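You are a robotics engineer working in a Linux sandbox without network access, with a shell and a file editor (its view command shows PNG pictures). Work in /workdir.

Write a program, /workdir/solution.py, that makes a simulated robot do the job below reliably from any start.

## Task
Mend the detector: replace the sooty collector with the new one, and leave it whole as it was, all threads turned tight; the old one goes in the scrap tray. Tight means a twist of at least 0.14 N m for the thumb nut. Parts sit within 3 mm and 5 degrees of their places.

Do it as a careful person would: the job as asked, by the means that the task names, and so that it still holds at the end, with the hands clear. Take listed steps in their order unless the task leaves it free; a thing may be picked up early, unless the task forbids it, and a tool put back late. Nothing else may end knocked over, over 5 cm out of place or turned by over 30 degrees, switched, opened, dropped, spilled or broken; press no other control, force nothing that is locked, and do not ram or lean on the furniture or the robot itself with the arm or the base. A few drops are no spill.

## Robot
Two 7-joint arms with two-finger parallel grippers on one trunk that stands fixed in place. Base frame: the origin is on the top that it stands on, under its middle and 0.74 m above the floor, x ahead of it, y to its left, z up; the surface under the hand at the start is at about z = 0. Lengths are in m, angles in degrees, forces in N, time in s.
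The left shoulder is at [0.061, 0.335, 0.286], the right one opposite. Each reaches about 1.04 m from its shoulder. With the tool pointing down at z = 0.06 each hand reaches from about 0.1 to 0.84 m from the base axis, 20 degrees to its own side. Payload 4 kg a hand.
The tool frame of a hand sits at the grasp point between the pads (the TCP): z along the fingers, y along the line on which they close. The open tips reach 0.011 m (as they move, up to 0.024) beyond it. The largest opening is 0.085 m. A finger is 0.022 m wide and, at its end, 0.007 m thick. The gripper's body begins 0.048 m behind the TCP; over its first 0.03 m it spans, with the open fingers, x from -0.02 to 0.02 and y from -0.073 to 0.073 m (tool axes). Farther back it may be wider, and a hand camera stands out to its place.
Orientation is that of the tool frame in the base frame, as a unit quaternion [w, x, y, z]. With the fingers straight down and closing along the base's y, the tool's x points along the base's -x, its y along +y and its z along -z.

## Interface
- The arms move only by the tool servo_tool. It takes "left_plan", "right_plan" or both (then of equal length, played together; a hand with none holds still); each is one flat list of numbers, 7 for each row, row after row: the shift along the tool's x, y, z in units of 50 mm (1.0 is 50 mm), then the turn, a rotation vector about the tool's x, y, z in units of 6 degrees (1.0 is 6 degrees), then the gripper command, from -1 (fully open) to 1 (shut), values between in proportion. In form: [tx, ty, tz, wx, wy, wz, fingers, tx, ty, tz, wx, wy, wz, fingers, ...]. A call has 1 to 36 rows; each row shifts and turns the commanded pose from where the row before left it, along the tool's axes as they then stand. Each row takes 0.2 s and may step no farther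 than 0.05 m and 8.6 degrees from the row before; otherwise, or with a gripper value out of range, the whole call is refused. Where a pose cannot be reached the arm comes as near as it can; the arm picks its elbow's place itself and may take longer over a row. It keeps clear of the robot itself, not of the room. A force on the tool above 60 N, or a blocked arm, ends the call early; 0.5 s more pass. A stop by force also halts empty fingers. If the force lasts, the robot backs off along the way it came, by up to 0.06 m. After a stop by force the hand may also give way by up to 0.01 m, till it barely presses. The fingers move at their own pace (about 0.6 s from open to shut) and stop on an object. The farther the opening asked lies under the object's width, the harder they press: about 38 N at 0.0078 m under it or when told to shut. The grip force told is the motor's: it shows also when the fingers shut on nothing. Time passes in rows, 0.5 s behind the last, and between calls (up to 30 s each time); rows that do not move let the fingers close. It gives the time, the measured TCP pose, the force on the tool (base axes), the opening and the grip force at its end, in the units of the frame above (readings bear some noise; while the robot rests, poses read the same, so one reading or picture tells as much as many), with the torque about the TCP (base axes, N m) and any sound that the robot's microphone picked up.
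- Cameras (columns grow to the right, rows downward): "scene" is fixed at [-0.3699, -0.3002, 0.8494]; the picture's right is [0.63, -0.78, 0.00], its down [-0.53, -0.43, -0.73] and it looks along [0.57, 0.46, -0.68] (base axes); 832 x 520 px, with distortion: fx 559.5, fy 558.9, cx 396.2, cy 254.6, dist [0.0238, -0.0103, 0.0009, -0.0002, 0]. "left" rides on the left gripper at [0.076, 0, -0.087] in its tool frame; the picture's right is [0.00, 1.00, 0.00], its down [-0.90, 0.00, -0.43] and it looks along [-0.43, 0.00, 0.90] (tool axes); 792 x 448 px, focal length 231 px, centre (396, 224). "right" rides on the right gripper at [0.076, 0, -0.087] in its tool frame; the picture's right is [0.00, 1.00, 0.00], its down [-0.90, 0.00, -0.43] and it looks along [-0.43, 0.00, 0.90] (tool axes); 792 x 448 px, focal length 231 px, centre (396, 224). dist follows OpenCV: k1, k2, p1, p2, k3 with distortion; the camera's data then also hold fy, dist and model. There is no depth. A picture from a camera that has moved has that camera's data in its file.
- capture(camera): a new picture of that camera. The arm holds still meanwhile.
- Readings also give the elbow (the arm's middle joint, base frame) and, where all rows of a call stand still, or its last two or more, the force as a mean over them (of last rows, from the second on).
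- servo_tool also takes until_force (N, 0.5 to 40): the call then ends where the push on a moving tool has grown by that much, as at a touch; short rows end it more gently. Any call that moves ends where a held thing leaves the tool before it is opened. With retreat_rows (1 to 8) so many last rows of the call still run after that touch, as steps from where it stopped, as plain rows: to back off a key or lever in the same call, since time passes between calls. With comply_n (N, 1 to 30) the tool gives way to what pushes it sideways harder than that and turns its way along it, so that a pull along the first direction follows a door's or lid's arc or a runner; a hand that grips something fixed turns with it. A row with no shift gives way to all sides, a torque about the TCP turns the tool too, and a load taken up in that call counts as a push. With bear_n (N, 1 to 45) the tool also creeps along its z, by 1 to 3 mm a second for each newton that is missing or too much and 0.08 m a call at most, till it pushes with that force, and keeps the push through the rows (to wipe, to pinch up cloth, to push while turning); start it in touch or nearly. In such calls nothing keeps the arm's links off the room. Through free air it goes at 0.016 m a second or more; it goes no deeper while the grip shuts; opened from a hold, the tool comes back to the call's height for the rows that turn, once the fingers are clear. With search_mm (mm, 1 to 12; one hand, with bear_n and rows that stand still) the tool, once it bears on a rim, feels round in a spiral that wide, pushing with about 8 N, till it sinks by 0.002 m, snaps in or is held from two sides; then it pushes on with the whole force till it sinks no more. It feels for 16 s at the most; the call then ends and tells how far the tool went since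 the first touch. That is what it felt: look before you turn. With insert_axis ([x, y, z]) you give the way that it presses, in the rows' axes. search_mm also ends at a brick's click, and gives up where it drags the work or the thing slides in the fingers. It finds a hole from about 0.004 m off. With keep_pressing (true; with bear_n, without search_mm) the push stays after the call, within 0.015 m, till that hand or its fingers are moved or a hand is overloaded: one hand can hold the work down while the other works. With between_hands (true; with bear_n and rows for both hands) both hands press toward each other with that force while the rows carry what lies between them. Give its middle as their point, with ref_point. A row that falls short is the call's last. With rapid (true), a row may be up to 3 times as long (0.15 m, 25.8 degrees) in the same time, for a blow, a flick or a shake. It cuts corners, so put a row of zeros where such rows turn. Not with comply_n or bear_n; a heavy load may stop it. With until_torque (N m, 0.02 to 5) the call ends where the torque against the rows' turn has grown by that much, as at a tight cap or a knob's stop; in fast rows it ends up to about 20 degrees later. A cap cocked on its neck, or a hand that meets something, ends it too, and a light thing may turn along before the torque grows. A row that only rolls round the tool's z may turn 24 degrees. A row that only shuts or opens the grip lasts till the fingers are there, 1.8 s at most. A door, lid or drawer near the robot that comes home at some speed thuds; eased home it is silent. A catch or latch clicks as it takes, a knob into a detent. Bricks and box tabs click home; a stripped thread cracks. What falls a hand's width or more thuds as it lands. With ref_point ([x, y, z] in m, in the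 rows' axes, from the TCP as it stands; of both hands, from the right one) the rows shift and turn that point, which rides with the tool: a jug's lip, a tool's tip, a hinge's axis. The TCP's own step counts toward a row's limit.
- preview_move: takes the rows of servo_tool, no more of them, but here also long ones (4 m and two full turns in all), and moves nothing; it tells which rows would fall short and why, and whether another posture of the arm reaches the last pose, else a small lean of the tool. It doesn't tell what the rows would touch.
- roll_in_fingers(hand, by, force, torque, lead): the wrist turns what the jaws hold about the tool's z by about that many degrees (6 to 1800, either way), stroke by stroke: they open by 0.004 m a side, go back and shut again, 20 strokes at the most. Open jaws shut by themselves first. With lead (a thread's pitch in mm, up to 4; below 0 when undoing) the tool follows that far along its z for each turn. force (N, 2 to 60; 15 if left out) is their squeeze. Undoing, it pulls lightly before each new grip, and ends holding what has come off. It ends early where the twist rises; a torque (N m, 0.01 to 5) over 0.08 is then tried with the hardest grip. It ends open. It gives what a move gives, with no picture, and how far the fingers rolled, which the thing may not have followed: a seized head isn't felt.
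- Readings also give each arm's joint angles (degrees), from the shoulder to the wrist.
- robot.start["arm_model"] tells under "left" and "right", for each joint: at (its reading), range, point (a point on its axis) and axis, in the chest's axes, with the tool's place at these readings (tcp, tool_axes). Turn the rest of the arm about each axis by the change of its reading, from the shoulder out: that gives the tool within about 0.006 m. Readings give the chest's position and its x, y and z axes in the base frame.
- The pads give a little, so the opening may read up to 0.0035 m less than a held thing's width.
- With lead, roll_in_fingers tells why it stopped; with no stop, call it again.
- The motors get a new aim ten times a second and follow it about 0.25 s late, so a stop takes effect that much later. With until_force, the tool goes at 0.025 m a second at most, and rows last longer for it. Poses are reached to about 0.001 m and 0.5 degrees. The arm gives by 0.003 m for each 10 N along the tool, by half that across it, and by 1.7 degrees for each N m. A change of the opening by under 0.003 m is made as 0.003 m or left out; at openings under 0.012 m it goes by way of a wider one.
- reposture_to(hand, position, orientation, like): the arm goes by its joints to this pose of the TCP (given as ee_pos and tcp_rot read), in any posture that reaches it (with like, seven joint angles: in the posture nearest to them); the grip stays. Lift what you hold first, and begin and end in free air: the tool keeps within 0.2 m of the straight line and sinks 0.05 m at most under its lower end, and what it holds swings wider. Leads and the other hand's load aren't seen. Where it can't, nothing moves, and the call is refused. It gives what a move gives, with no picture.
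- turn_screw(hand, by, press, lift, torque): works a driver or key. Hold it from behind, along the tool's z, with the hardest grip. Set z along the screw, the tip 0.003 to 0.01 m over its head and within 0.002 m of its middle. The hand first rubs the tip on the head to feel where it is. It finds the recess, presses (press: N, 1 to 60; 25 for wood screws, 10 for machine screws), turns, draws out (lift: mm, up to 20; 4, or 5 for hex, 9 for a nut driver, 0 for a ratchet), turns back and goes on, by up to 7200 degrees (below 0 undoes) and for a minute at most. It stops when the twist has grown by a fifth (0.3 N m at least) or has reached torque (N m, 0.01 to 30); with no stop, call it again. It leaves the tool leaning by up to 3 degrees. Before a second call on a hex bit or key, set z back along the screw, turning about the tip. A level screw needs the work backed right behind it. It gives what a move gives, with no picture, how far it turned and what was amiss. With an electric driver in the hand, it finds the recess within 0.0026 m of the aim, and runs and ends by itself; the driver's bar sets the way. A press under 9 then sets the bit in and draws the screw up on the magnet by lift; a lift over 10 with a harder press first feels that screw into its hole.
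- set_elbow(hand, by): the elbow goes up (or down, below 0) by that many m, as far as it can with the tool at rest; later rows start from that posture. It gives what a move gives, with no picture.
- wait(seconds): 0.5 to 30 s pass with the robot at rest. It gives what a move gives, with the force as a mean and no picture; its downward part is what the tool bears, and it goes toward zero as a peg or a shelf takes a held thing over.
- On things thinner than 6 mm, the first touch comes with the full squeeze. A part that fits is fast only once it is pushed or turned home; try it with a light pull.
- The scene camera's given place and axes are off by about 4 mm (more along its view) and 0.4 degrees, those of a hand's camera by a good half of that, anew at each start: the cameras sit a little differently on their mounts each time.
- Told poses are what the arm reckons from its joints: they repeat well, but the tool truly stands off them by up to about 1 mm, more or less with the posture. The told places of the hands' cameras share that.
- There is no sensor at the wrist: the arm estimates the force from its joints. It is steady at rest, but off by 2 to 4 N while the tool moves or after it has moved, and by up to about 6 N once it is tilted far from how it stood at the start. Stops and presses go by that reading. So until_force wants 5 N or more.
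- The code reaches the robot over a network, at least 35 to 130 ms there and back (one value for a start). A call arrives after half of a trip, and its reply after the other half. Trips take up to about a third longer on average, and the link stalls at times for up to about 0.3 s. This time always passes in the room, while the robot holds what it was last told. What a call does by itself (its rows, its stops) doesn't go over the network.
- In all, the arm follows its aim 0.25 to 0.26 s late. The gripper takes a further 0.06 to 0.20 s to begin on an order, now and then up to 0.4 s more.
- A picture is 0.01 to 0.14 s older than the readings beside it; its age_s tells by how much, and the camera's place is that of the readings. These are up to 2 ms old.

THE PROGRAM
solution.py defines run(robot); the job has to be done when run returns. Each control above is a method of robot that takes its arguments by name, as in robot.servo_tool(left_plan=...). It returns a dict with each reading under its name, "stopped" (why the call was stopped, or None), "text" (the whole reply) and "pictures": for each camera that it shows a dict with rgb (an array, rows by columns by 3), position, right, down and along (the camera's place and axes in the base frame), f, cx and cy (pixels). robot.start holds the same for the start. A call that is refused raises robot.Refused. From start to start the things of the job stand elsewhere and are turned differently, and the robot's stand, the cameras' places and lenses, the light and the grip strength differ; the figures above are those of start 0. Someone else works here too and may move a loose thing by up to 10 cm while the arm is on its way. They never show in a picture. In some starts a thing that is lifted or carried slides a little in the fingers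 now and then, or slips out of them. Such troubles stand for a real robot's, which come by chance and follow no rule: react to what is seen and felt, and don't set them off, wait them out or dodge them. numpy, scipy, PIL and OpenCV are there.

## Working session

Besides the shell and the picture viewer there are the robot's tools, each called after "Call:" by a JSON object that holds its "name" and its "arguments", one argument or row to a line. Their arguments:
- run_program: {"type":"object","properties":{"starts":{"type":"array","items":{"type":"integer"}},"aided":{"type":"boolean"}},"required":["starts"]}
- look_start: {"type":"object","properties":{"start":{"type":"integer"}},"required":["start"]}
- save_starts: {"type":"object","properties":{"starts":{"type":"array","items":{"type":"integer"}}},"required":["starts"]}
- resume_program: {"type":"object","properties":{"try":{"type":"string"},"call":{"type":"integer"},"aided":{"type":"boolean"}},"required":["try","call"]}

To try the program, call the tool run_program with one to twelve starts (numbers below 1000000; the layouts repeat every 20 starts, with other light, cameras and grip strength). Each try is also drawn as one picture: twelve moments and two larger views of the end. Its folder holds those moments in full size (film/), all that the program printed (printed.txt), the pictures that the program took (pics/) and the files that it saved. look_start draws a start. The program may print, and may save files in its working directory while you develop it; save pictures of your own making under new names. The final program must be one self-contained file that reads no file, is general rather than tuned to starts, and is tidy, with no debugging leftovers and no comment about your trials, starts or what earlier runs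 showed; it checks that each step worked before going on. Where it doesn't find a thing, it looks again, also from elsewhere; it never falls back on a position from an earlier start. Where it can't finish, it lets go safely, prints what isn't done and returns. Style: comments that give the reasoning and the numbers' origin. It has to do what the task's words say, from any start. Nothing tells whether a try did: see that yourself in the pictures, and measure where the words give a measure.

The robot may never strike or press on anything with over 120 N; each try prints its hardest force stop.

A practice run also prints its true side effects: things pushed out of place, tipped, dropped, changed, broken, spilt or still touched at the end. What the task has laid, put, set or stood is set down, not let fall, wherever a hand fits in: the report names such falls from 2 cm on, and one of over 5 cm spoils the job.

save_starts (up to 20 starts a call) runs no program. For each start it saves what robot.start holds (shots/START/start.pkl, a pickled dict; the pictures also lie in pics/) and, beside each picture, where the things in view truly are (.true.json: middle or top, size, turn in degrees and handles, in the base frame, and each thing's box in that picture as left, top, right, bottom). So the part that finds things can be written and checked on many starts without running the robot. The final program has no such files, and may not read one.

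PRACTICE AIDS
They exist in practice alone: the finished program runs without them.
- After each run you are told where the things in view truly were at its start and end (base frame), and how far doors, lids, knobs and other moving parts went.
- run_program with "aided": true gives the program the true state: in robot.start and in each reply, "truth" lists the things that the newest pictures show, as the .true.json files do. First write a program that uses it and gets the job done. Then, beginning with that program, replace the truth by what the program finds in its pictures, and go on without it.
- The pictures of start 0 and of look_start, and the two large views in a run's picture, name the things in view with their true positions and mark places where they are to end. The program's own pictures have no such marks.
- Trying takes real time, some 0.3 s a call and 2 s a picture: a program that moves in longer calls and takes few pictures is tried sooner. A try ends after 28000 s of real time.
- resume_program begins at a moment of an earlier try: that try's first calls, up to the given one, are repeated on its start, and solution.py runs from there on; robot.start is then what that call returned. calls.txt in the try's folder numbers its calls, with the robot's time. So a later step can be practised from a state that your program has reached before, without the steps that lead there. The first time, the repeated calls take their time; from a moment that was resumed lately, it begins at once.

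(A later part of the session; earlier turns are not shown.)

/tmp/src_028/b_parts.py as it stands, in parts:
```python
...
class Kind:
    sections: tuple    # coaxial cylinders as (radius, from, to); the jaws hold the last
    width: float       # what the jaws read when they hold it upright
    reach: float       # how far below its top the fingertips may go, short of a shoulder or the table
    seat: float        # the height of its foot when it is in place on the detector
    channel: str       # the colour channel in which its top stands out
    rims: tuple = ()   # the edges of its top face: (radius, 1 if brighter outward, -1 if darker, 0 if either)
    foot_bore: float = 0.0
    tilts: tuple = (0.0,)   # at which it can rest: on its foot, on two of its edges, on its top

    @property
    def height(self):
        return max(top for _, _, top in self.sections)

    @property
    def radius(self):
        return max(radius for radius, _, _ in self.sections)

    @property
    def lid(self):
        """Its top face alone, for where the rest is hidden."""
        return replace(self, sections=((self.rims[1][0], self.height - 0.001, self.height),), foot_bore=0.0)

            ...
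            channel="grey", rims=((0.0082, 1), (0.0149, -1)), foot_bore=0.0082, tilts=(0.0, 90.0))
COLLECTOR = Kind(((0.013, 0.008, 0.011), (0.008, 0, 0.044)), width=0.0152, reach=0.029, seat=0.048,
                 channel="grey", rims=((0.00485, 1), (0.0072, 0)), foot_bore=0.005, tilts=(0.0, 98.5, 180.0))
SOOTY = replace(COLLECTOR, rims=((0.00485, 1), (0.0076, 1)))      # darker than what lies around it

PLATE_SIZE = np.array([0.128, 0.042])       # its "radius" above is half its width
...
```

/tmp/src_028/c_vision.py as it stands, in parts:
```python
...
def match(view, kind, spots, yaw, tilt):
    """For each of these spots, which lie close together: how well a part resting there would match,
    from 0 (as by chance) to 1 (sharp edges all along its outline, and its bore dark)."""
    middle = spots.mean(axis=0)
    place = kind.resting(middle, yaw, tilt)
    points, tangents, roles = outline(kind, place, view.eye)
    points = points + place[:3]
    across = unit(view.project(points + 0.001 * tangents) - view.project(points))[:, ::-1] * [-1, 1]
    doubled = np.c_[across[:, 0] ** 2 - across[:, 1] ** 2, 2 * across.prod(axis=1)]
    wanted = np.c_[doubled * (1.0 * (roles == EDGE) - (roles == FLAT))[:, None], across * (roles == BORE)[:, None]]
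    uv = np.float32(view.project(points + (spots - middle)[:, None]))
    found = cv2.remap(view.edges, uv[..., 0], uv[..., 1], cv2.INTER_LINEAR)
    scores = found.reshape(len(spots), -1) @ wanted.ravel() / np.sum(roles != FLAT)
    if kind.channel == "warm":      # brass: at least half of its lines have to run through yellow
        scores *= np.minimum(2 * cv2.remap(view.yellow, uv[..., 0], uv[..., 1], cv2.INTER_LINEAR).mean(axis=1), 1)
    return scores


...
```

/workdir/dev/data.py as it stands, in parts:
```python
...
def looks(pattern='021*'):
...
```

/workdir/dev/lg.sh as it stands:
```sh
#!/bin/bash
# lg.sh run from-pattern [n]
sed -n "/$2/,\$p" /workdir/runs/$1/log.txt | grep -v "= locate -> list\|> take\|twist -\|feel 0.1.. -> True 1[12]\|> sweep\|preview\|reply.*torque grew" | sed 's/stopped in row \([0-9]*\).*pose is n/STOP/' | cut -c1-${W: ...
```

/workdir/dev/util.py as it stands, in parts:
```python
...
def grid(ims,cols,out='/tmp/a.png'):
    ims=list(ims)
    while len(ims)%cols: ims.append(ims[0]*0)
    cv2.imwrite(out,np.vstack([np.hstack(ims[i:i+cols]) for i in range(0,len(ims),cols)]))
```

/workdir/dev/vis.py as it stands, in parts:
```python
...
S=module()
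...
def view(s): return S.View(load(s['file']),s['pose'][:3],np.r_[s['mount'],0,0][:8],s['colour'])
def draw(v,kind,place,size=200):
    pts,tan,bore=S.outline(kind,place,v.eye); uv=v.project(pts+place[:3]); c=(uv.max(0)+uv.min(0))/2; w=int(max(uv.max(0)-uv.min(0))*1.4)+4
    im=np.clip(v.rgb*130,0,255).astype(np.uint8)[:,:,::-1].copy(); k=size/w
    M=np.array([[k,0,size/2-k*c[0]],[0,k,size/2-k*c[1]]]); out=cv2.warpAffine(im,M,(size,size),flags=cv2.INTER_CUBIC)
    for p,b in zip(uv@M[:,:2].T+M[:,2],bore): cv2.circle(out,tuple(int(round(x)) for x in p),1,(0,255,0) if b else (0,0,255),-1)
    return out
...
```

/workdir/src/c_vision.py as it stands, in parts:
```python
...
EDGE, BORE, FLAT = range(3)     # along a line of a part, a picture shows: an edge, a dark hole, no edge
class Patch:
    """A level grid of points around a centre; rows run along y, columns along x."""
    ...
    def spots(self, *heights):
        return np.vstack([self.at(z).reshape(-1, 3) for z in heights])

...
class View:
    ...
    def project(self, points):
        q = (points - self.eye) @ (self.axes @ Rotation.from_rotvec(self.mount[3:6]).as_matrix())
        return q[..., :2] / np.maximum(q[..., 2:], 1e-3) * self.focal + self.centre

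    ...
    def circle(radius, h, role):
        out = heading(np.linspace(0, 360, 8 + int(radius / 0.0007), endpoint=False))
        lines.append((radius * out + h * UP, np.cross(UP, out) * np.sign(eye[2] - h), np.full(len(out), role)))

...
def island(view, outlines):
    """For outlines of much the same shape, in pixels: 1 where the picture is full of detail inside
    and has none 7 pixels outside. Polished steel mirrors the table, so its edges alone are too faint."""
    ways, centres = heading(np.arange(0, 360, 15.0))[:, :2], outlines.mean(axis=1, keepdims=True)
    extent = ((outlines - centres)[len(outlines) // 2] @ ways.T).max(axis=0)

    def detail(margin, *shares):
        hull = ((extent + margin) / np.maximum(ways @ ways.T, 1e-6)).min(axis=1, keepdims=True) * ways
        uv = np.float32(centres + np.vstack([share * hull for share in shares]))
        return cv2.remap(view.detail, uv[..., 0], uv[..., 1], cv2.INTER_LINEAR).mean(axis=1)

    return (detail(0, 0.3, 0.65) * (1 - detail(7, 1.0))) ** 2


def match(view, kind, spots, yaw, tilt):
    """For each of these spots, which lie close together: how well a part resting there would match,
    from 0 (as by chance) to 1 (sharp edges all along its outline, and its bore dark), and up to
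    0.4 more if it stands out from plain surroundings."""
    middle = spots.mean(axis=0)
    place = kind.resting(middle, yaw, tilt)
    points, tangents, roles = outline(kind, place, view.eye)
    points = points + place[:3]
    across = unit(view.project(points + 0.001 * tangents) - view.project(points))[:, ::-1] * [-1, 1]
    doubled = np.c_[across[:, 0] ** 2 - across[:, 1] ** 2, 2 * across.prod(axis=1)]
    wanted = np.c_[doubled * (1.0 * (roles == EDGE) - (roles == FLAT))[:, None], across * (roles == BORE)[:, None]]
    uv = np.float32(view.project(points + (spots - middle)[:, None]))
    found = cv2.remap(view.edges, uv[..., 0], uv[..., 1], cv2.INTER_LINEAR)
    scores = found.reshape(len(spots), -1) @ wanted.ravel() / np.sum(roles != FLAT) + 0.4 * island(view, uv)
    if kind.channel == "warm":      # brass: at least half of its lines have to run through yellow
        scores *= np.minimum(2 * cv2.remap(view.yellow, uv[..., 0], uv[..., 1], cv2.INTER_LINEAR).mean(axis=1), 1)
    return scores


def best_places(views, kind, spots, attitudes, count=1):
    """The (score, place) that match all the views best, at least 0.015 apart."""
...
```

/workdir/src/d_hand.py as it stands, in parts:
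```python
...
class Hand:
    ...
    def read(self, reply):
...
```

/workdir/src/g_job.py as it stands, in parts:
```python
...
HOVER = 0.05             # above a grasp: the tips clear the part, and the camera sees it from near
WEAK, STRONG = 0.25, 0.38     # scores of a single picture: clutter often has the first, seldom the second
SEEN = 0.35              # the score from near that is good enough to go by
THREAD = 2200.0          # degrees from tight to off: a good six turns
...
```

```bash
cd /workdir && python - <<'E'
def sub(f,a,b):
    s=open(f).read(); assert s.count(a)==1,(f,a,s.count(a)); open(f,'w').write(s.replace(a,b))
V='src/c_vision.py'
sub(V,'''(sharp edges all along its outline, and its bore dark), and up to
    0.4 more if it stands out from plain surroundings."""''','''(sharp edges all along its outline, and its bore dark)."""''')
sub(V,''' / np.sum(roles != FLAT) + 0.4 * island(view, uv)
''',''' / np.sum(roles != FLAT)
    if kind.polished:               # it mirrors the table, so its edges are faint; clutter makes islands of 0.15
        scores += 0.4 * (island(view, uv) - 0.15)
''')
sub(V,'''and has none 7 pixels outside. Polished steel mirrors the table, so its edges alone are too faint."""''','''and has none 7 pixels outside."""''')
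P='src/b_parts.py'
sub(P,'''    tilts: tuple = (0.0,)   # at which it can rest: on its foot, on two of its edges, on its top
''','''    tilts: tuple = (0.0,)   # at which it can rest: on its foot, on two of its edges, on its top
    polished: bool = False
''')
sub(P,'''return replace(self, sections=((self.rims[1][0], self.height - 0.001, self.height),), foot_bore=0.0)''',
'''face = (self.rims[1][0], self.height - 0.001, self.height)
        return replace(self, sections=(face,), foot_bore=0.0, polished=False)''')
sub(P,'''COLLECTOR = Kind(((0.013, 0.008, 0.011), (0.008, 0, 0.044)), width=0.0152, reach=0.029, seat=0.048,
                 channel="grey", rims=((0.00485, 1), (0.0072, 0)), foot_bore=0.005, tilts=(0.0, 98.5, 180.0))
SOOTY = replace(COLLECTOR, rims=((0.00485, 1), (0.0076, 1)))      # darker than what lies around it
''','''SOOTY = Kind(((0.013, 0.008, 0.011), (0.008, 0, 0.044)), width=0.0152, reach=0.029, seat=0.048,
             channel="grey", rims=((0.00485, 1), (0.0076, 1)), foot_bore=0.005, tilts=(0.0, 98.5, 180.0))
COLLECTOR = replace(SOOTY, rims=((0.00485, 1), (0.0072, 0)), polished=True)
''')
G='src/g_job.py'
sub(G,'WEAK, STRONG = 0.25, 0.38 ','WEAK, STRONG = 0.22, 0.35 ')
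sub(G,'SEEN = 0.35 ','SEEN = 0.33 ')
E
./build.sh dev/shim.py; W=200 dev/lg.sh 028_start10 'STEP taking off the first' 400 | grep -v "= approach\|= fit\|= locate" | head -150
```

```text
1667 solution.py
29 t=59 STEP taking off the first nut
          T new c[0.045, -0.105, 0.022]y128.0t0 detec[0.138, 0.185, 0.083]y-90.0t0 clamp[0.138, 0.185, 0.085]y-90.0t0 thumb[0.138, 0.235, 0.097]y-90.0t0 thumb[0.138, 0.135, 0.097]y-90.0t0 scrap[0.181,
29 t=59 > carry first thumb nut
29 t=59     > unscrew first thumb nut
30 t=59       < sweep -> ([0.1378 0.1348 0.1165 -15.6 0.0] 188.000) 
37 t=72       = feel 0.116 -> False 115.900 
37 t=72       = reach_for -> (O(0.0 [0.1378 0.1348 0.1165 -203.6 0.0] t0) False) first thumb nut [0.1378 0.1348 0.0900 89.9 0.0] 
94 t=182       = feel 0.129 -> False 127.500 
95 t=183     = feel 0.144 -> False 144.200 
95 t=183   > park 0.000
98 t=191     = feel 0.011 -> True 27.200 
100 t=194     = set_down [0.2420 0.2680 0.0265 -30.0 0.0] -> None [0.2415 0.2683 0.0777 -29.8 -0.1] 
100 t=194 STEP taking off the second nut
          T new c[0.045, -0.105, 0.022]y128.0t0 detec[0.138, 0.185, 0.083]y-90.0t0 clamp[0.138, 0.185, 0.085]y-90.0t0 thumb[0.138, 0.235, 0.097]y-90.0t0 thumb[0.241, 0.268, 0.007]y-9.0t0 scrap[0.181, 
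100 t=194 > carry second thumb nut
100 t=194     > unscrew second thumb nut
101 t=194       < sweep -> ([0.1380 0.2348 0.1165 -172.1 0.0] 47.000) 
107 t=206       = feel 0.116 -> False 116.000 
107 t=206       = reach_for -> (O(0.0 [0.1380 0.2348 0.1165 -219.1 0.0] t0) False) second thumb nut [0.1380 0.2348 0.0900 89.9 0.0] 
124 t=228       = feel 0.123 -> False 118.200 
339 t=495       = feel 0.129 -> False 128.600 
340 t=497     = feel 0.145 -> False 145.400 
340 t=497   > park 0.000
343 t=508     = feel 0.011 -> True 25.600 
345 t=510     = set_down [0.2580 0.0920 0.0265 0.0 0.0] -> None [0.2587 0.0923 0.0756 0.3 -0.0] 
345 t=510 STEP taking off the clamp plate
          T new c[0.045, -0.105, 0.022]y128.0t0 detec[0.138, 0.185, 0.083]y-90.0t0 clamp[0.138, 0.185, 0.085]y-90.0t0 thumb[0.259, 0.093, 0.007]y128.0t0 thumb[0.241, 0.268, 0.007]y-9.0t0 sooty[0.138, 
345 t=510 > carry clamp plate
352 t=520     = feel 0.105 -> False 104.700 
352 t=520     = reach_for -> (O(0.0 [0.1379 0.1848 0.1045 89.9 0.0] t0) False) clamp plate [0.1379 0.1848 0.0800 89.9 0.0] 
354 t=523     = grip -> None 42.000 [0.0000 0.0000 0.0249] -0.000 0.000 False 
355 t=526     = feel 0.155 -> False 156.300 
355 t=526   > park 0.000
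358 t=533     = feel 0.010 -> True 24.900 
360 t=535     = set_down [0.0340 0.1560 0.0249 90.0 0.0] -> None [0.0338 0.1562 0.0749 89.8 -0.0] 
360 t=535 STEP taking off the chimney
          T new c[0.045, -0.105, 0.022]y128.0t0 detec[0.138, 0.185, 0.083]y-90.0t0 clamp[0.034, 0.157, 0.005]y-90.0t0 thumb[0.259, 0.093, 0.007]y128.0t0 thumb[0.241, 0.268, 0.007]y-9.0t0 sooty[0.138, 
360 t=535 > carry chimney
367 t=544     = feel 0.108 -> False 108.000 
367 t=544     = reach_for -> (O(0.0 [0.1379 0.1848 0.1080 89.9 0.0] t0) False) chimney [0.1379 0.1848 0.0500 89.9 0.0] 
369 t=546     = grip -> None 28.000 [0.0005 0.0000 0.0580] -0.081 0.000 False 
370 t=550     = feel 0.187 -> False 186.100 
370 t=550   > park 0.000
373 t=559     = feel 0.043 -> True 58.000 
375 t=561     = set_down [0.2584 0.1722 0.0580 30.0 -0.1] -> None [0.2590 0.1720 0.1078 30.0 0.1] 
375 t=561 STEP taking off the insulator ring
          T new c[0.045, -0.105, 0.022]y128.0t0 detec[0.259, 0.173, 0.033]y-150.0t0 clamp[0.034, 0.157, 0.005]y-90.0t0 thumb[0.259, 0.093, 0.007]y128.0t0 thumb[0.241, 0.268, 0.007]y-9.0t0 sooty[0.138,
375 t=561 > carry insulator ring
382 t=571     = feel 0.085 -> False 85.200 
382 t=571     = reach_for -> (O(0.0 [0.1379 0.1848 0.0850 89.9 0.0] t0) False) insulator ring [0.1379 0.1848 0.0590 89.9 0.0] 
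384 t=573     = grip -> None 29.200 [0.0004 0.0000 0.0264] -0.081 0.000 False 
385 t=576     = feel 0.135 -> False 134.800 
385 t=576   > park 0.000
388 t=586     = feel 0.011 -> True 26.200 
390 t=589     = set_down [0.2102 0.3156 0.0264 -60.0 -0.1] -> None [0.2095 0.3154 0.0759 -59.7 0.1] 
390 t=589 STEP scrapping the sooty collector
          T insul[0.138, 0.185, 0.049]y-90.0t0 new c[0.045, -0.105, 0.022]y128.0t0 insul[0.21, 0.316, 0.007]y120.0t0 detec[0.259, 0.173, 0.033]y-150.0t0 clamp[0.034, 0.157, 0.005]y-90.0t0 thumb[0.259,
390 t=589 = pitch_for_tray -> 0.000 
390 t=589 > carry sooty collector f 0.000
397 t=599     = feel 0.087 -> False 86.600 
397 t=599     = reach_for -> (O(0.7 [0.1379 0.1848 0.0870 -60.1 0.0] t0) False) sooty collector [0.1379 0.1848 0.0480 89.9 0.0] 
399 t=601     = grip -> None 15.600 [-0.0002 0.0000 0.0388] 0.000 0.000 False 
400 t=604     = feel 0.129 -> False 129.600 
404 t=610   = find_tray -> None ([0.1800 -0.0210] 84.000) 
405 t=615   = feel 0.028 -> True 42.800 
407 t=617   = set_down [0.1799 -0.0238 0.0428 -60.0 0.0] -> None [0.1811 -0.0240 0.0928 -60.0 0.2] 
407 t=617 > scrapped
411 t=620   = find_tray -> None ([0.1800 -0.0210] 84.000) 
411 t=620   = sight -> True sooty collector [0.1812 -0.0242 0.0040 -60.1 0.0] 
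          T sooty[0.181, -0.023, 0.026]y-90.0t0 
411 t=620 < scrapped -> True 
411 t=620 STEP fitting the new collector
          T new c[0.045, -0.105, 0.022]y128.0t0 detec[0.259, 0.173, 0.033]y-150.0t0 clamp[0.034, 0.157, 0.005]y-90.0t0 thumb[0.259, 0.093, 0.007]y128.0t0 thumb[0.241, 0.268, 0.007]y-9.0t0 sooty[0.181,
411 t=620 > carry new collector f
416 t=629     = sight -> True new collector [0.0454 -0.1048 -0.0000 0.0 0.0] 
          T new c[0.045, -0.105, 0.022]y128.0t0 
418 t=633     = feel 0.040 -> False 40.000 
420 t=634     = reach_for -> (O(4.3 [0.0460 -0.1039 0.0400 60.0 6.0] t0) True) new collector [0.0456 -0.1049 0.0003 0.0 0.0] 
422 t=636     = grip -> None 15.600 [-0.0027 0.0000 0.0397] 5.956 0.000 False 
423 t=639     = feel 0.074 -> False 74.000 
423 t=639   > fit_on [0.1379 0.1848 0.0480] list49
423 t=639   < fit_on -> False 
423 t=639   > park 0.000
426 t=655     = feel 0.025 -> True 39.800 
428 t=657     = set_down [0.0980 0.0615 0.0398 90.0 6.0] -> None [0.0970 0.0613 0.0903 90.1 6.0] 
433 t=667     = sight -> True new collector [0.0979 0.0596 -0.0000 30.2 0.0] 
          T new c[0.098, 0.06, 0.022]y159.0t0 
435 t=672     = feel 0.039 -> False 38.800 
437 t=673     = reach_for -> (O(0.7 [0.0979 0.0596 0.0390 -104.8 0.0] t0) True) new collector [0.0976 0.0596 -0.0001 30.2 0.0] 
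439 t=675     = grip -> None 16.000 [-0.0006 0.0000 0.0391] 0.070 0.000 True 
440 t=678     = feel 0.073 -> False 73.600 
440 t=678   > fit_on [0.1379 0.1848 0.0480] list49
444 t=685     stray mm 0.328 K0.0152 0.029
444 t=685     = load_stray 0.029 -> 0.000 [0.1382 0.1840 0.0921 0.0 0.1] 
          T new c[0.138, 0.185, 0.114]y129.0t0 
447 t=690     = feel 0.082 7.000 -> True 86.800 
449 t=691     stray mm 0.605 K0.0152 0
449 t=691     = load_stray 0 -> 0.001 [0.1381 0.1848 0.0477 0.0 0.1] 
          T new c[0.138, 0.185, 0.07]y129.0t0 
449 t=691   < fit_on -> True 
451 t=694 STEP fitting the insulator ring
          T insul[0.138, 0.185, 0.049]y-90.0t0 new c[0.138, 0.186, 0.07]y129.0t0 insul[0.21, 0.316, 0.007]y120.0t0 detec[0.259, 0.173, 0.033]y-150.0t0 clamp[0.034, 0.157, 0.005]y-90.0t0 thumb[0.259, 0
451 t=694 > carry insulator ring f
456 t=700     = sight -> True insulator ring [0.2096 0.3166 0.0000 -59.7 0.0] 
          T insul[0.21, 0.316, 0.007]y120.0t0 
458 t=704     = feel 0.026 -> False 25.700 
460 t=705     = reach_for -> (O(0.0 [0.2096 0.3166 0.0260 -59.7 0.0] t0) True) insulator ring [0.2095 0.3165 0.0000 -59.7 0.0] 
462 t=708     = grip -> None 29.200 [0.0003 0.0000 0.0263] -0.099 0.000 True 
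463 t=709     = feel 0.043 -> False 43.500 
463 t=709   > fit_on [0.1379 0.1848 0.0590] list49
467 t=716     stray mm 0.235 K0.0292 0.012
467 t=716     = load_stray 0.012 -> 0.000 [0.1379 0.1841 0.1109 -59.8 -0.1] 
          T insul[0.138, 0.185, 0.049]y-90.0t0 insul[0.138, 0.184, 0.118]y120.0t0 
470 t=722     = feel 0.080 7.000 -> True 85.000 
472 t=724     stray mm 0.980 K0.0292 0
472 t=724     = load_stray 0 -> 0.001 [0.1378 0.1855 0.0587 -59.9 0.1] 
          T insul[0.138, 0.185, 0.049]y-90.0t0 insul[0.138, 0.185, 0.066]y120.0t0 
472 t=724   < fit_on -> True 
474 t=726 STEP fitting the chimney
          T insul[0.138, 0.185, 0.049]y-90.0t0 new c[0.138, 0.185, 0.07]y129.0t0 insul[0.138, 0.185, 0.066]y120.0t0 detec[0.259, 0.173, 0.033]y-150.0t0 clamp[0.034, 0.157, 0.005]y-90.0t0 thumb[0.259, 
474 t=726 > carry chimney f
479 t=733     = sight -> True chimney [0.2598 0.1726 -0.0000 30.0 0.0] 
          T detec[0.259, 0.173, 0.033]y-150.0t0 
481 t=738     = feel 0.058 -> False 57.600 
483 t=739     = reach_for -> (O(0.0 [0.2598 0.1726 0.0580 30.0 0.0] t0) True) chimney [0.2600 0.1727 -0.0002 30.0 0.0] 
485 t=742     = grip -> None 28.000 [-0.0000 0.0000 0.0578] -0.392 0.000 True 
486 t=744     = feel 0.095 -> False 94.400 
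486 t=744   > fit_on [0.1379 0.1848 0.0500] list49
490 t=750     stray mm 0.438 K0.028 0.032
490 t=750     = load_stray 0.032 -> 0.000 [0.1386 0.1853 0.1321 89.6 0.1] 
          T detec[0.139, 0.185, 0.165]y-90.0t0 
493 t=758     = feel 0.103 7.000 -> True 107.800 
495 t=759     stray mm 0.205 K0.028 0
495 t=759     = load_stray 0 -> 0.000 [0.1376 0.1850 0.0500 89.6 0.1] 
          T detec[0.138, 0.185, 0.083]y-90.0t0 
495 t=759   < fit_on -> True 
497 t=761 STEP fitting the clamp plate
          T new c[0.138, 0.185, 0.07]y129.0t0 detec[0.138, 0.185, 0.083]y-90.0t0 clamp[0.034, 0.157, 0.005]y-90.0t0 thumb[0.259, 0.093, 0.007]y128.0t0 thumb[0.241, 0.268, 0.007]y-9.0t0 scrap[0.181, -0
497 t=761 > carry clamp plate f
502 t=766     = sight -> True clamp plate [0.0344 0.1571 0.0000 89.8 0.0] 
          T clamp[0.034, 0.157, 0.005]y-90.0t0 
504 t=770     = feel 0.025 -> False 24.200 
506 t=771     = reach_for -> (O(0.0 [0.0344 0.1571 0.0245 89.8 0.0] t0) True) clamp plate [0.0344 0.1573 -0.0001 89.8 0.0] 
508 t=774     = grip -> None 42.000 [-0.0002 0.0000 0.0247] 0.163 0.000 True 
509 t=776     = feel 0.039 -> False 39.500 
509 t=776   > fit_on [0.1379 0.1848 0.0800] ((0 -270.091) (3 -90.091) (0 89.909) (3 269.909) (0 449.909))
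513 t=782     stray mm 0.357 K0.042 0.009
513 t=782     = load_stray 0.009 -> 0.000 [0.1375 0.1850 0.1333 89.7 -0.2] 
          T clamp[0.138, 0.184, 0.139]y-90.0t1 
516 t=788     = feel 0.100 7.000 -> True 104.700 
```

Call:
{"name": "run_program", "arguments": {
  "starts": [0,1,3,4],
  "aided": true
}}

```text
start 0: the program ran to its end; ended at 478 s after 265 calls; force stops 0; side effects: none; picture: runs/029_start0/film.png
truly, at the start (base frame, m): new collector middle [0.115, 0.047, 0.022], turned -99.0 degrees; detector chimney middle [0.138, 0.135, 0.083], turned -90.0 degrees; clamp plate middle [0.138, 0.135, 0.085], turned -90.0 degrees; thumb nut middle [0.138, 0.185, 0.097], turned -90.0 degrees; thumb nut middle [0.138, 0.085, 0.097], turned -90.0 degrees; scrap tray top [0.118, -0.165, 0.004], turned -90.0 degrees; leaflet middle [0.392, 0.1, 0.133], turned -102.0 degrees; scrap tray middle [0.118, -0.165, 0.013], turned -90.0 degrees
truly, at the end (base frame, m): new collector middle [0.115, 0.047, 0.022], turned -99.0 degrees; detector chimney middle [0.138, 0.135, 0.083], turned -90.0 degrees; clamp plate middle [0.138, 0.135, 0.085], turned -90.0 degrees; thumb nut middle [0.138, 0.185, 0.097], turned -90.0 degrees; thumb nut middle [0.298, 0.205, 0.011], turned 91.0 degrees; scrap tray top [0.118, -0.165, 0.004], turned -90.0 degrees; scrap tray middle [0.118, -0.165, 0.013], turned -90.0 degrees
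Stopped while taking off the first nut: could not find the first thumb nut.
Not done: taking off the first nut; taking off the second nut; taking off the clamp plate; taking off the chimney; taking off the insulator ring; scrapping the sooty collector; fitting the new collector; fitting the insulator ring; fitting the chimney; fitting the clamp plate; screwing on the first nut; screwing on the second nut; tightening the first nut; checking the scrap tray.

start 1: the program ran to its end; ended at 1192 s after 790 calls; force stops 0; side effects: none; picture: runs/029_start1/film.png
truly, at the start (base frame, m): new collector middle [0.115, 0.117, 0.022], turned -140.0 degrees; detector chimney middle [0.038, 0.135, 0.083], turned -90.0 degrees; clamp plate middle [0.038, 0.135, 0.085], turned -90.0 degrees; thumb nut middle [0.038, 0.185, 0.097], turned -90.0 degrees; thumb nut middle [0.038, 0.085, 0.097], turned -90.0 degrees; leaflet middle [0.309, 0.256, 0.133], turned -93.0 degrees
truly, at the end (base frame, m): detector chimney middle [0.038, 0.135, 0.083], turned -91.0 degrees; clamp plate middle [0.039, 0.134, 0.085], turned -90.0 degrees; thumb nut middle [0.038, 0.185, 0.097], turned 61.0 degrees; thumb nut middle [0.038, 0.085, 0.097], turned -106.0 degrees; sooty collector middle [0.017, -0.162, 0.026], turned -30.0 degrees; scrap tray top [0.018, -0.165, 0.004], turned -90.0 degrees; scrap tray middle [0.018, -0.165, 0.013], turned -90.0 degrees
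The collector is replaced, both nuts are tight and the old collector is in the tray.

start 3: the program ran to its end; ended at 1031 s after 603 calls; force stops 0; side effects: none; picture: runs/029_start3/film.png
truly, at the start (base frame, m): new collector middle [0.258, -0.018, 0.022], turned 24.0 degrees; detector chimney middle [0.138, 0.135, 0.083], turned -90.0 degrees; clamp plate middle [0.138, 0.135, 0.085], turned -90.0 degrees; thumb nut middle [0.138, 0.185, 0.097], turned -90.0 degrees; thumb nut middle [0.138, 0.085, 0.097], turned -90.0 degrees; scrap tray top [0.118, -0.165, 0.004], turned -90.0 degrees; leaflet middle [0.377, 0.252, 0.133], turned -93.0 degrees
truly, at the end (base frame, m): new collector middle [0.138, 0.135, 0.07], turned 23.0 degrees; detector chimney middle [0.139, 0.135, 0.083], turned -90.0 degrees; clamp plate middle [0.139, 0.135, 0.085], turned -90.0 degrees; thumb nut middle [0.138, 0.185, 0.097], turned -46.0 degrees; thumb nut middle [0.138, 0.085, 0.097], turned -1.0 degrees; sooty collector middle [0.121, -0.162, 0.026], turned -90.0 degrees; scrap tray top [0.118, -0.165, 0.004], turned -90.0 degrees; scrap tray middle [0.118, -0.165, 0.013], turned -90.0 degrees
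The collector is replaced, both nuts are tight and the old collector is in the tray.

start 4: the program ran to its end; ended at 1259 s after 737 calls; force stops 0; side effects: none; picture: runs/029_start4/film.png
truly, at the start (base frame, m): new collector middle [0.281, 0.146, 0.022], turned -114.0 degrees; detector chimney middle [0.138, 0.135, 0.083], turned -90.0 degrees; clamp plate middle [0.138, 0.135, 0.085], turned -90.0 degrees; thumb nut middle [0.138, 0.185, 0.097], turned -90.0 degrees; thumb nut middle [0.138, 0.085, 0.097], turned -90.0 degrees; scrap tray top [0.184, -0.045, 0.004], turned 11.0 degrees; leaflet middle [0.441, 0.111, 0.133], turned -96.0 degrees; scrap tray middle [0.184, -0.045, 0.013], turned 11.0 degrees
truly, at the end (base frame, m): new collector middle [0.138, 0.136, 0.07], turned -115.0 degrees; detector chimney middle [0.138, 0.136, 0.083], turned -90.0 degrees; clamp plate middle [0.138, 0.136, 0.085], turned -90.0 degrees; thumb nut middle [0.138, 0.185, 0.097], turned -52.0 degrees; thumb nut middle [0.138, 0.085, 0.097], turned -36.0 degrees; sooty collector middle [0.183, -0.046, 0.026], turned -90.0 degrees; scrap tray top [0.184, -0.045, 0.004], turned 11.0 degrees; scrap tray middle [0.184, -0.045, 0.013], turned 11.0 degrees; leaflet middle [0.441, 0.111, 0.133], turned -96.0 degrees
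The collector is replaced, both nuts are tight and the old collector is in the tray.
```

```bash
cd /workdir && W=200 dev/lg.sh 029_start0 'STEP taking off the first' 400 | grep -v "= fit\|= locate" | head -120; grep -n "search\|! " runs/029_start[134]/log.txt | cut -c1-160
```

```text
29 t=52 STEP taking off the first nut
          T new c[0.115, 0.047, 0.022]y-99.0t0 detec[0.138, 0.135, 0.083]y-90.0t0 clamp[0.138, 0.135, 0.085]y-90.0t0 thumb[0.138, 0.185, 0.097]y-90.0t0 thumb[0.138, 0.085, 0.097]y-90.0t0 sooty[0.138, 
29 t=52 > carry first thumb nut
29 t=52     > unscrew first thumb nut
30 t=52       < sweep -> ([0.1377 0.0850 0.1165 -13.6 0.0] 188.000) 
33 t=62       = approach -> O(0.0 [0.1377 0.0850 0.1165 -201.6 0.0] t0) 
37 t=67       = feel 0.116 -> False 116.200 
37 t=67       = reach_for -> (O(0.0 [0.1377 0.0850 0.1165 -201.6 0.0] t0) False) first thumb nut [0.1377 0.0850 0.0900 89.7 0.0] 
94 t=179       = feel 0.129 -> False 127.800 
95 t=181     = feel 0.144 -> False 144.000 
95 t=181   > park 0.000
97    reply ['STOPow the measured one']
97 t=184     ! approach Lost 
97 t=184   ! park Lost 
97 t=184   > search first thumb nut
97 t=184     = leads -> () 
99 t=186     = approach -> O(0.0 [0.2061 0.1264 0.2200 -30.0 0.0] t0) 
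101 t=187     = leads -> ((0.407 [0.2919 0.2048 0.0110 0.0 90.0]) (0.253 [0.1639 -0.1312 0.0110 0.0 90.0]) (0.246 [0.0741 -0.1356 0.0040 80.0 40.0]) (0.226 [0.1914 0.1708 0.0040 180.0 40.0])) 
101 t=187     > confirm first thumb nut [0.2919 0.2048 0.0110 0.0 90.0]
103 t=193       = approach -> O(0.6 [0.2989 0.2048 0.1120 0.0 0.0] t0) 
107 t=202       = approach -> O(2.7 [0.2989 0.2048 0.1420 -150.0 30.0] t0) 
109 t=204       = sight -> False first thumb nut [0.2919 0.2048 0.0110 0.0 90.0] 
          T thumb[0.138, 0.185, 0.097]y-90.0t0 thumb[0.298, 0.205, 0.011]y91.0t90 
109 t=204     < confirm -> (False (V V)) 
109 t=204     = leads -> ((0.361 [0.3049 0.2088 0.0040 220.0 40.0])) 
109 t=204     > confirm first thumb nut [0.3049 0.2088 0.0040 220.0 40.0]
111 t=215       = approach -> O(0.6 [0.3015 0.2059 0.1118 0.0 0.0] t0) 
115 t=224       = approach -> O(2.7 [0.3015 0.2059 0.1418 -150.0 30.0] t0) 
117 t=225       = sight -> False first thumb nut [0.3049 0.2088 0.0040 220.0 40.0] 
          T thumb[0.138, 0.185, 0.097]y-90.0t0 thumb[0.298, 0.205, 0.011]y91.0t90 
117 t=225     < confirm -> (False (V V)) 
117 t=225     = leads -> ((0.407 [0.3063 0.2098 0.0040 220.0 40.0])) 
117 t=225     > confirm first thumb nut [0.3063 0.2098 0.0040 220.0 40.0]
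119 t=236       = approach -> O(1.2 [0.3029 0.2069 0.1418 0.0 0.0] t0) 
123 t=245       = approach -> O(2.7 [0.3029 0.2069 0.1418 -150.0 30.0] t0) 
125 t=246       = sight -> False first thumb nut [0.3063 0.2098 0.0040 220.0 40.0] 
          T thumb[0.138, 0.185, 0.097]y-90.0t0 thumb[0.298, 0.205, 0.011]y91.0t90 
125 t=246     < confirm -> (False (V V)) 
125 t=246     = leads -> ((0.379 [0.2910 0.2048 0.0110 0.0 90.0])) 
127 t=253     = approach -> O(0.0 [0.2000 0.0000 0.2200 -150.0 0.0] t0) 
129 t=254     = leads -> ((0.398 [0.1755 0.1046 0.0040 300.0 40.0])) 
129 t=254     > confirm first thumb nut [0.1755 0.1046 0.0040 300.0 40.0]
131 t=259       = approach -> O(4.2 [0.1777 0.1007 0.1418 -150.0 0.0] t0) 
135 t=269       = approach -> O(4.2 [0.1777 0.1007 0.1418 60.0 0.0] t0) 
137 t=270       = sight -> False first thumb nut [0.1755 0.1046 0.0040 300.0 40.0] 
          T thumb[0.138, 0.185, 0.097]y-90.0t0 thumb[0.298, 0.205, 0.011]y91.0t90 
137 t=270     < confirm -> (False (V V)) 
137 t=270     = leads -> ((0.295 [0.1783 0.1003 0.0000 0.0 0.0])) cpu3
139 t=277     = approach -> O(0.0 [0.2000 0.1600 0.2200 60.0 0.0] t0) 
141 t=278     = leads -> ((0.382 [0.2915 0.2035 0.0110 0.0 90.0]) (0.227 [0.1888 0.1031 0.0040 200.0 40.0]) (0.249 [0.1825 0.1735 0.0000 0.0 0.0])) 
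143 t=284     = approach -> O(0.0 [0.2000 -0.1600 0.2200 30.0 0.0] t0) 
145 t=285     = leads -> ((0.296 [0.1634 -0.1622 0.0110 0.0 90.0]) (0.258 [0.1674 -0.1322 0.0110 0.0 90.0]) (0.227 [0.1472 -0.2291 0.0150 80.0 90.0]) (0.222 [0.1607 -0.1067 0.0080 200.0 40.0])) 
147 t=292     = approach -> O(0.0 [0.0800 0.1200 0.2200 30.0 0.0] t0) 
149 t=293     = leads -> ((0.321 [0.1671 -0.1259 0.0040 140.0 40.0]) (0.236 [0.0742 -0.1386 0.0110 200.0 90.0]) (0.220 [0.0682 -0.1146 0.0110 200.0 90.0])) 
151 t=300     = approach -> O(0.0 [0.0800 -0.1200 0.2200 30.0 0.0] t0) 
153 t=301     = leads -> ((0.313 [0.1649 -0.2254 0.0040 120.0 40.0]) (0.262 [0.1689 -0.1100 0.0040 200.0 40.0]) (0.257 [0.0919 -0.1184 0.0150 100.0 90.0]) (0.238 [0.1099 -0.1184 0.0150 100.0 90.0])) 
155 t=308     = approach -> O(0.0 [0.3400 -0.1600 0.2200 30.0 0.0] t0) 
157 t=309     = leads -> ((0.320 [0.1512 -0.1080 0.0040 0.0 0.0]) (0.232 [0.1747 0.1000 0.0040 0.0 40.0])) 
159 t=315     = approach -> O(1.2 [0.3400 0.1600 0.2800 60.0 0.0] t0) 
161 t=316     = leads -> ((0.329 [0.1753 0.1065 0.0040 300.0 40.0]) (0.242 [0.3001 0.2095 0.0040 320.0 40.0]) (0.229 [0.1753 0.1648 0.0040 60.0 40.0])) 
161 t=316     > confirm first thumb nut [0.1671 -0.1259 0.0040 140.0 40.0]
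163 t=325       = approach -> O(3.0 [0.1636 -0.1230 0.0818 -60.0 0.0] t0) 
167 t=331       = approach -> O(3.0 [0.1636 -0.1230 0.0818 -150.0 0.0] t0) 
169 t=332       = sight -> False first thumb nut [0.1671 -0.1259 0.0040 140.0 40.0] 
          T thumb[0.138, 0.185, 0.097]y-90.0t0 thumb[0.298, 0.205, 0.011]y91.0t90 
169 t=332     < confirm -> (False (V V)) 
169 t=332     = leads -> ((0.260 [0.0742 -0.1142 0.0000 0.0 0.0]) (0.264 [0.1507 -0.1135 0.0040 0.0 0.0])) 
169 t=332     > confirm first thumb nut [0.1512 -0.1080 0.0040 0.0 0.0]
171 t=342       = approach -> O(0.0 [0.1512 -0.1080 0.0780 -30.0 0.0] t0) 
175 t=348       = approach -> O(1.5 [0.1512 -0.1080 0.0780 -120.0 0.0] t0) 
177 t=349       = sight -> False first thumb nut [0.1512 -0.1080 0.0040 0.0 0.0] 
          T thumb[0.138, 0.185, 0.097]y-90.0t0 thumb[0.298, 0.205, 0.011]y91.0t90 
177 t=349     < confirm -> (False (V V)) 
177 t=349     = leads -> ((0.238 [0.0804 -0.2469 0.0040 260.0 40.0]) (0.233 [0.0687 -0.1753 0.0150 0.0 90.0])) 
177 t=349     > confirm first thumb nut [0.1649 -0.2254 0.0040 120.0 40.0]
184 t=358       = approach -> O(3.5 [0.1626 -0.2215 0.1818 -120.0 0.0] t0) 
190 t=367       = approach -> O(3.0 [0.1626 -0.2215 0.0818 -240.0 30.0] t0) 
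192 t=368       = sight -> False first thumb nut [0.1649 -0.2254 0.0040 120.0 40.0] 
          T thumb[0.138, 0.185, 0.097]y-90.0t0 thumb[0.298, 0.205, 0.011]y91.0t90 
192 t=368     < confirm -> (False (V V)) 
192 t=368     = leads -> ((0.234 [0.0697 -0.2230 0.0040 40.0 40.0])) cpu3
192 t=368     > confirm first thumb nut [0.1634 -0.1622 0.0110 0.0 90.0]
194 t=378       = approach -> O(0.8 [0.1704 -0.1622 0.0820 -270.0 15.0] t0) 
200 t=387       = approach -> O(0.8 [0.1704 -0.1622 0.0820 -90.0 -15.0] t0) 
202 t=388       = sight -> False first thumb nut [0.1634 -0.1622 0.0110 0.0 90.0] 
          T thumb[0.138, 0.185, 0.097]y-90.0t0 thumb[0.298, 0.205, 0.011]y91.0t90 
202 t=388     < confirm -> (False (V V)) 
202 t=388     = leads -> list7 
202 t=388     > confirm first thumb nut [0.1628 -0.1745 0.0110 0.0 90.0]
204 t=396       = approach -> O(0.8 [0.1698 -0.1745 0.0820 -90.0 -15.0] t0) 
211 t=405       = approach -> O(0.8 [0.1698 -0.1745 0.0820 -270.0 15.0] t0) 
213 t=406       = sight -> False first thumb nut [0.1628 -0.1745 0.0110 0.0 90.0] 
          T thumb[0.138, 0.185, 0.097]y-90.0t0 thumb[0.298, 0.205, 0.011]y91.0t90 
213 t=406     < confirm -> (False (V V)) 
213 t=406     = leads -> ((0.239 [0.1682 -0.1279 0.0150 180.0 90.0]) (0.402 [0.1616 -0.1878 0.0110 0.0 90.0]) (0.353 [0.1616 -0.2078 0.0110 0.0 90.0]) (0.308 [0.0998 -0.2249 0.0110 260.0 90.0]) (0.277
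213 t=406     > confirm first thumb nut [0.1616 -0.1878 0.0110 0.0 90.0]
215 t=414       = approach -> O(0.8 [0.1686 -0.1878 0.0820 -270.0 15.0] t0) 
226 t=423       = approach -> O(1.4 [0.1686 -0.1878 0.1120 -90.0 -15.0] t0) 
228 t=424       = sight -> False first thumb nut [0.1616 -0.1878 0.0110 0.0 90.0] 
          T thumb[0.138, 0.185, 0.097]y-90.0t0 thumb[0.298, 0.205, 0.011]y91.0t90 
228 t=424     < confirm -> (False (V V)) 
228 t=424     = leads -> list8 
228 t=424     > confirm first thumb nut [0.1616 -0.2078 0.0110 0.0 90.0]
230 t=432       = approach -> O(1.4 [0.1686 -0.2078 0.1120 -90.0 -15.0] t0) 
251 t=443       = approach -> O(2.1 [0.1686 -0.2078 0.1120 0.0 30.0] t0) 
253 t=444       = sight -> False first thumb nut [0.1616 -0.2078 0.0110 0.0 90.0] 
          T thumb[0.138, 0.185, 0.097]y-90.0t0 thumb[0.298, 0.205, 0.011]y91.0t90 
253 t=444     < confirm -> (False (V V)) 
253 t=444     = leads -> list8 cpu4
253 t=444     > confirm first thumb nut [0.0998 -0.2249 0.0110 260.0 90.0]
257 t=458       = approach -> O(2.8 [0.0986 -0.2318 0.1820 -150.0 -15.0] t0) 
261 t=466       = approach -> O(3.0 [0.0986 -0.2318 0.0820 -270.0 30.0] t0) 
263 t=467       = sight -> False first thumb nut [0.0998 -0.2249 0.0110 260.0 90.0] 
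          T thumb[0.138, 0.185, 0.097]y-90.0t0 thumb[0.298, 0.205, 0.011]y91.0t90 
263 t=467     < confirm -> (False (V V)) 
263 t=467   ! search Failure could not find the first thumb nut
263 t=467 ! carry Failure could not find the first thumb nut
263 t=467 > withdraw
265 t=478   = feel 0.250 -> False 250.400 
END T new c[0.115, 0.047, 0.022]y-99.0t0 detec[0.138, 0.135, 0.083]y-90.0t0 clamp[0.138, 0.135, 0.085]y-90.0t0 thumb[0.138, 0.185, 0.097]y-90.0t0 thumb[0.298, 0.205, 0.011]y91.0t90 scrap[0.118, -0.165
runs/029_start1/log.txt:22:21 t=31 > search new collector (V V V V V)
runs/029_start1/log.txt:406:616 t=916     ! reach_for Lost 
runs/029_start1/log.txt:407:616 t=916   ! take Lost 
runs/029_start1/log.txt:408:616 t=916   > search second thumb nut
runs/029_start1/log.txt:500:766 t=1168   > search sooty collector
runs/029_start3/log.txt:22:21 t=31 > search new collector (V V V V V)
runs/029_start4/log.txt:22:21 t=29 > search new collector (V V V V V)
runs/029_start4/log.txt:390:526 t=902   > search second thumb nut
```

View /workdir/runs/029_start0/film.png

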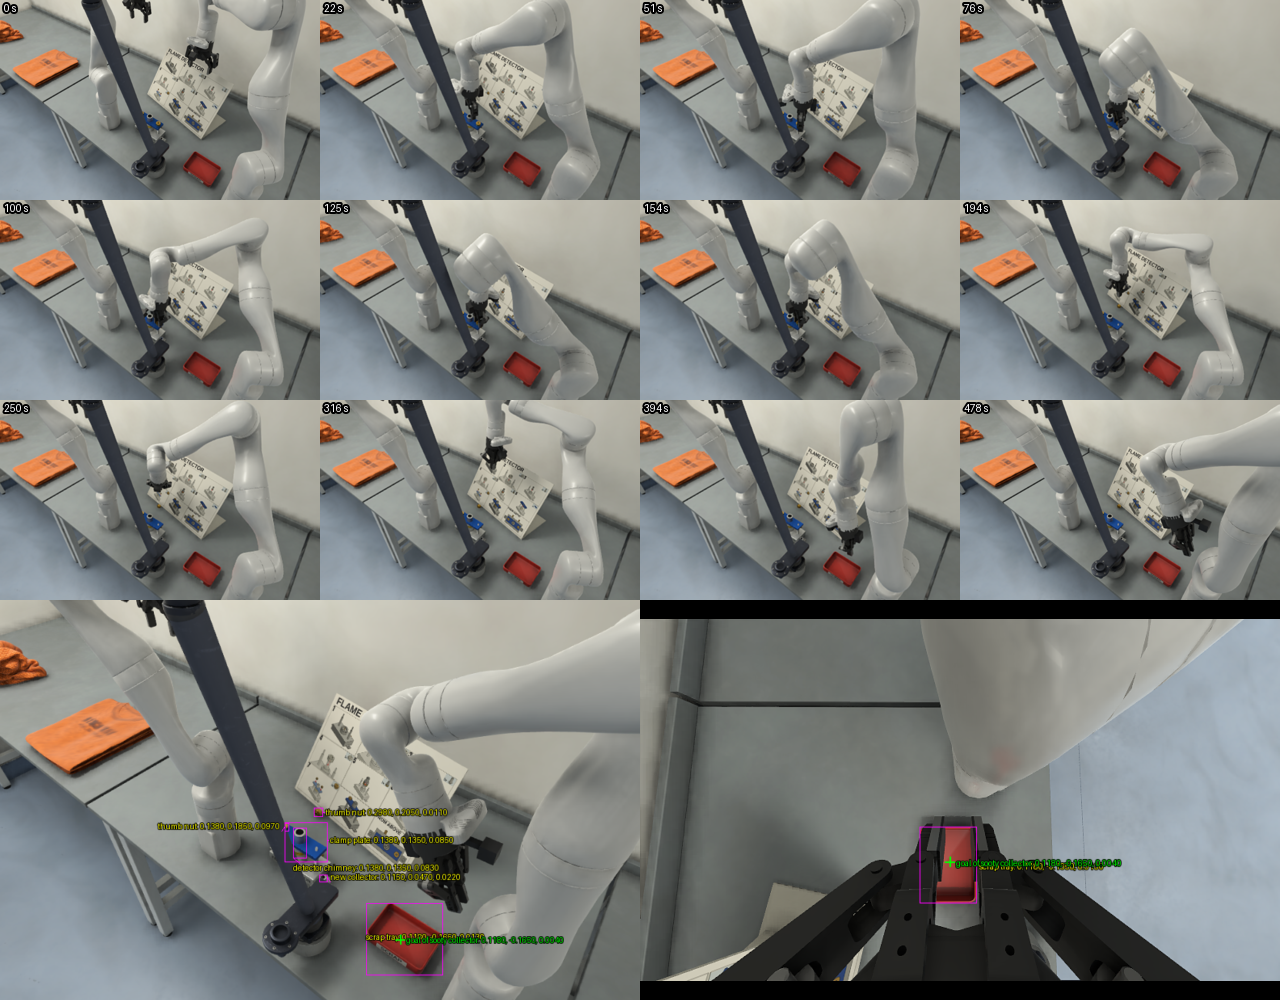

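```bash
cd /workdir && cat > /tmp/l5.py <<'E'
import sys; sys.path.insert(0,'/workdir/dev')
from vis import *
run=sys.argv[1]; c=np.array(eval(sys.argv[2])); ns=eval(sys.argv[3]); kind=getattr(S,sys.argv[4]); ims=[]
for s in looks(run):
    if s['n'] in ns:
        v=view(s); im=np.clip(v.rgb*130,0,255).astype(np.uint8)[:,:,::-1].copy()
        cv2.circle(im,tuple(int(q) for q in v.project(c)),35,(0,255,0),1)
        res={t:S.best_places([v],kind,S.Patch(c,0.01,0.001).spots(0.0),[(y,t) for y in (np.arange(0,360,10.) if t%180 else [0.])])[0] for t in kind.tilts}
        print(s['n'],s['pose'].round(3),{t:(round(r[0],2),r[1][:4].round(3).tolist()) for t,r in res.items()})
        b=max(res.values(),key=lambda r:r[0]); im[:200,:200]=draw(v,kind,b[1]); ims.append(im[:330])
grid(ims,2)
E
python /tmp/l5.py 029_start0 "[0.298,0.205,0.011]" "(101,105,109,121,141,161)" NUT; grep -A1 "^109" runs/029_start0/log.txt | cut -c1-200
```

```text
101 [  0.206   0.127   0.22  -29.907   0.17 ] {0.0: (0.38, [0.299, 0.203, 0.0, 0.0]), 40.0: (0.43, [0.307, 0.207, 0.004, 210.0]), 90.0: (0.46, [0.292, 0.204, 0.011, 0.0]), 180.0: (0.28, [0.304, 0.205, 0.014, 0.0])}
105 [ 0.298  0.204  0.111 -0.    -0.115] {0.0: (0.37, [0.298, 0.205, 0.0, 0.0]), 40.0: (0.41, [0.305, 0.209, 0.004, 220.0]), 90.0: (0.38, [0.291, 0.204, 0.011, 0.0]), 180.0: (0.34, [0.303, 0.205, 0.014, 0.0])}
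109 [ 2.99000e-01  2.05000e-01  1.42000e-01 -1.50078e+02  3.00370e+01] {0.0: (0.0, [0.288, 0.195, 0.0, 0.0]), 40.0: (0.0, [0.284, 0.195, 0.004, 0.0]), 90.0: (0.0, [0.281, 0.195, 0.011, 0.0]), 180.0: (0.0, [0.288, 0.195, 0.014, 0.0])}
121 [ 0.303  0.207  0.143 -0.23  -0.344] {0.0: (0.31, [0.298, 0.204, 0.0, 0.0]), 40.0: (0.37, [0.306, 0.205, 0.004, 180.0]), 90.0: (0.41, [0.291, 0.205, 0.011, 0.0]), 180.0: (0.34, [0.303, 0.204, 0.014, 0.0])}
141 [ 2.0100e-01  1.6000e-01  2.2100e-01  5.9902e+01 -1.5000e-02] {0.0: (0.35, [0.298, 0.202, 0.0, 0.0]), 40.0: (0.42, [0.304, 0.208, 0.004, 220.0]), 90.0: (0.44, [0.292, 0.205, 0.011, 0.0]), 180.0: (0.33, [0.304, 0.207, 0.014, 0.0])}
161 [ 0.341  0.16   0.281 59.746 -0.099] {0.0: (0.29, [0.306, 0.206, 0.0, 0.0]), 40.0: (0.3, [0.297, 0.197, 0.004, 350.0]), 90.0: (0.33, [0.292, 0.203, 0.011, 0.0]), 180.0: (0.22, [0.3, 0.204, 0.014, 0.0])}
109 t=204       = locate -> ((0.203 [0.3053 0.2087 0.0040 220.0 40.0])) 
109 t=204       = sight -> False first thumb nut [0.2919 0.2048 0.0110 0.0 90.0] 
          T thumb[0.138, 0.185, 0.097]y-90.0t0 thumb[0.298, 0.205, 0.011]y91.0t90 
109 t=204     < confirm -> (False (V V)) 
109 t=204     = locate -> ((0.391 [0.3049 0.2088 0.0040 220.0 40.0]) (0.204 [0.1752 0.1660 0.0040 60.0 40.0]) (0.142 [0.1803 0.0895 0.0040 100.0 40.0]) (0.125 [0.2830 0.1999 0.0040 0.0 40.0])) 
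109 t=204     = locate -> ((0.000 [0.3165 0.2925 0.0000 0.0 0.0]) (0.000 [0.3285 0.3065 0.0000 0.0 0.0]) (0.000 [0.3365 0.3265 0.0000 0.0 0.0]) (-1.000 [0.3165 0.2925 0.0000 0.0 0.0])) 
109 t=204     = leads -> ((0.361 [0.3049 0.2088 0.0040 220.0 40.0])) 
109 t=204     > confirm first thumb nut [0.3049 0.2088 0.0040 220.0 40.0]
111 t=215       = approach -> O(0.6 [0.3015 0.2059 0.1118 0.0 0.0] t0) 
```

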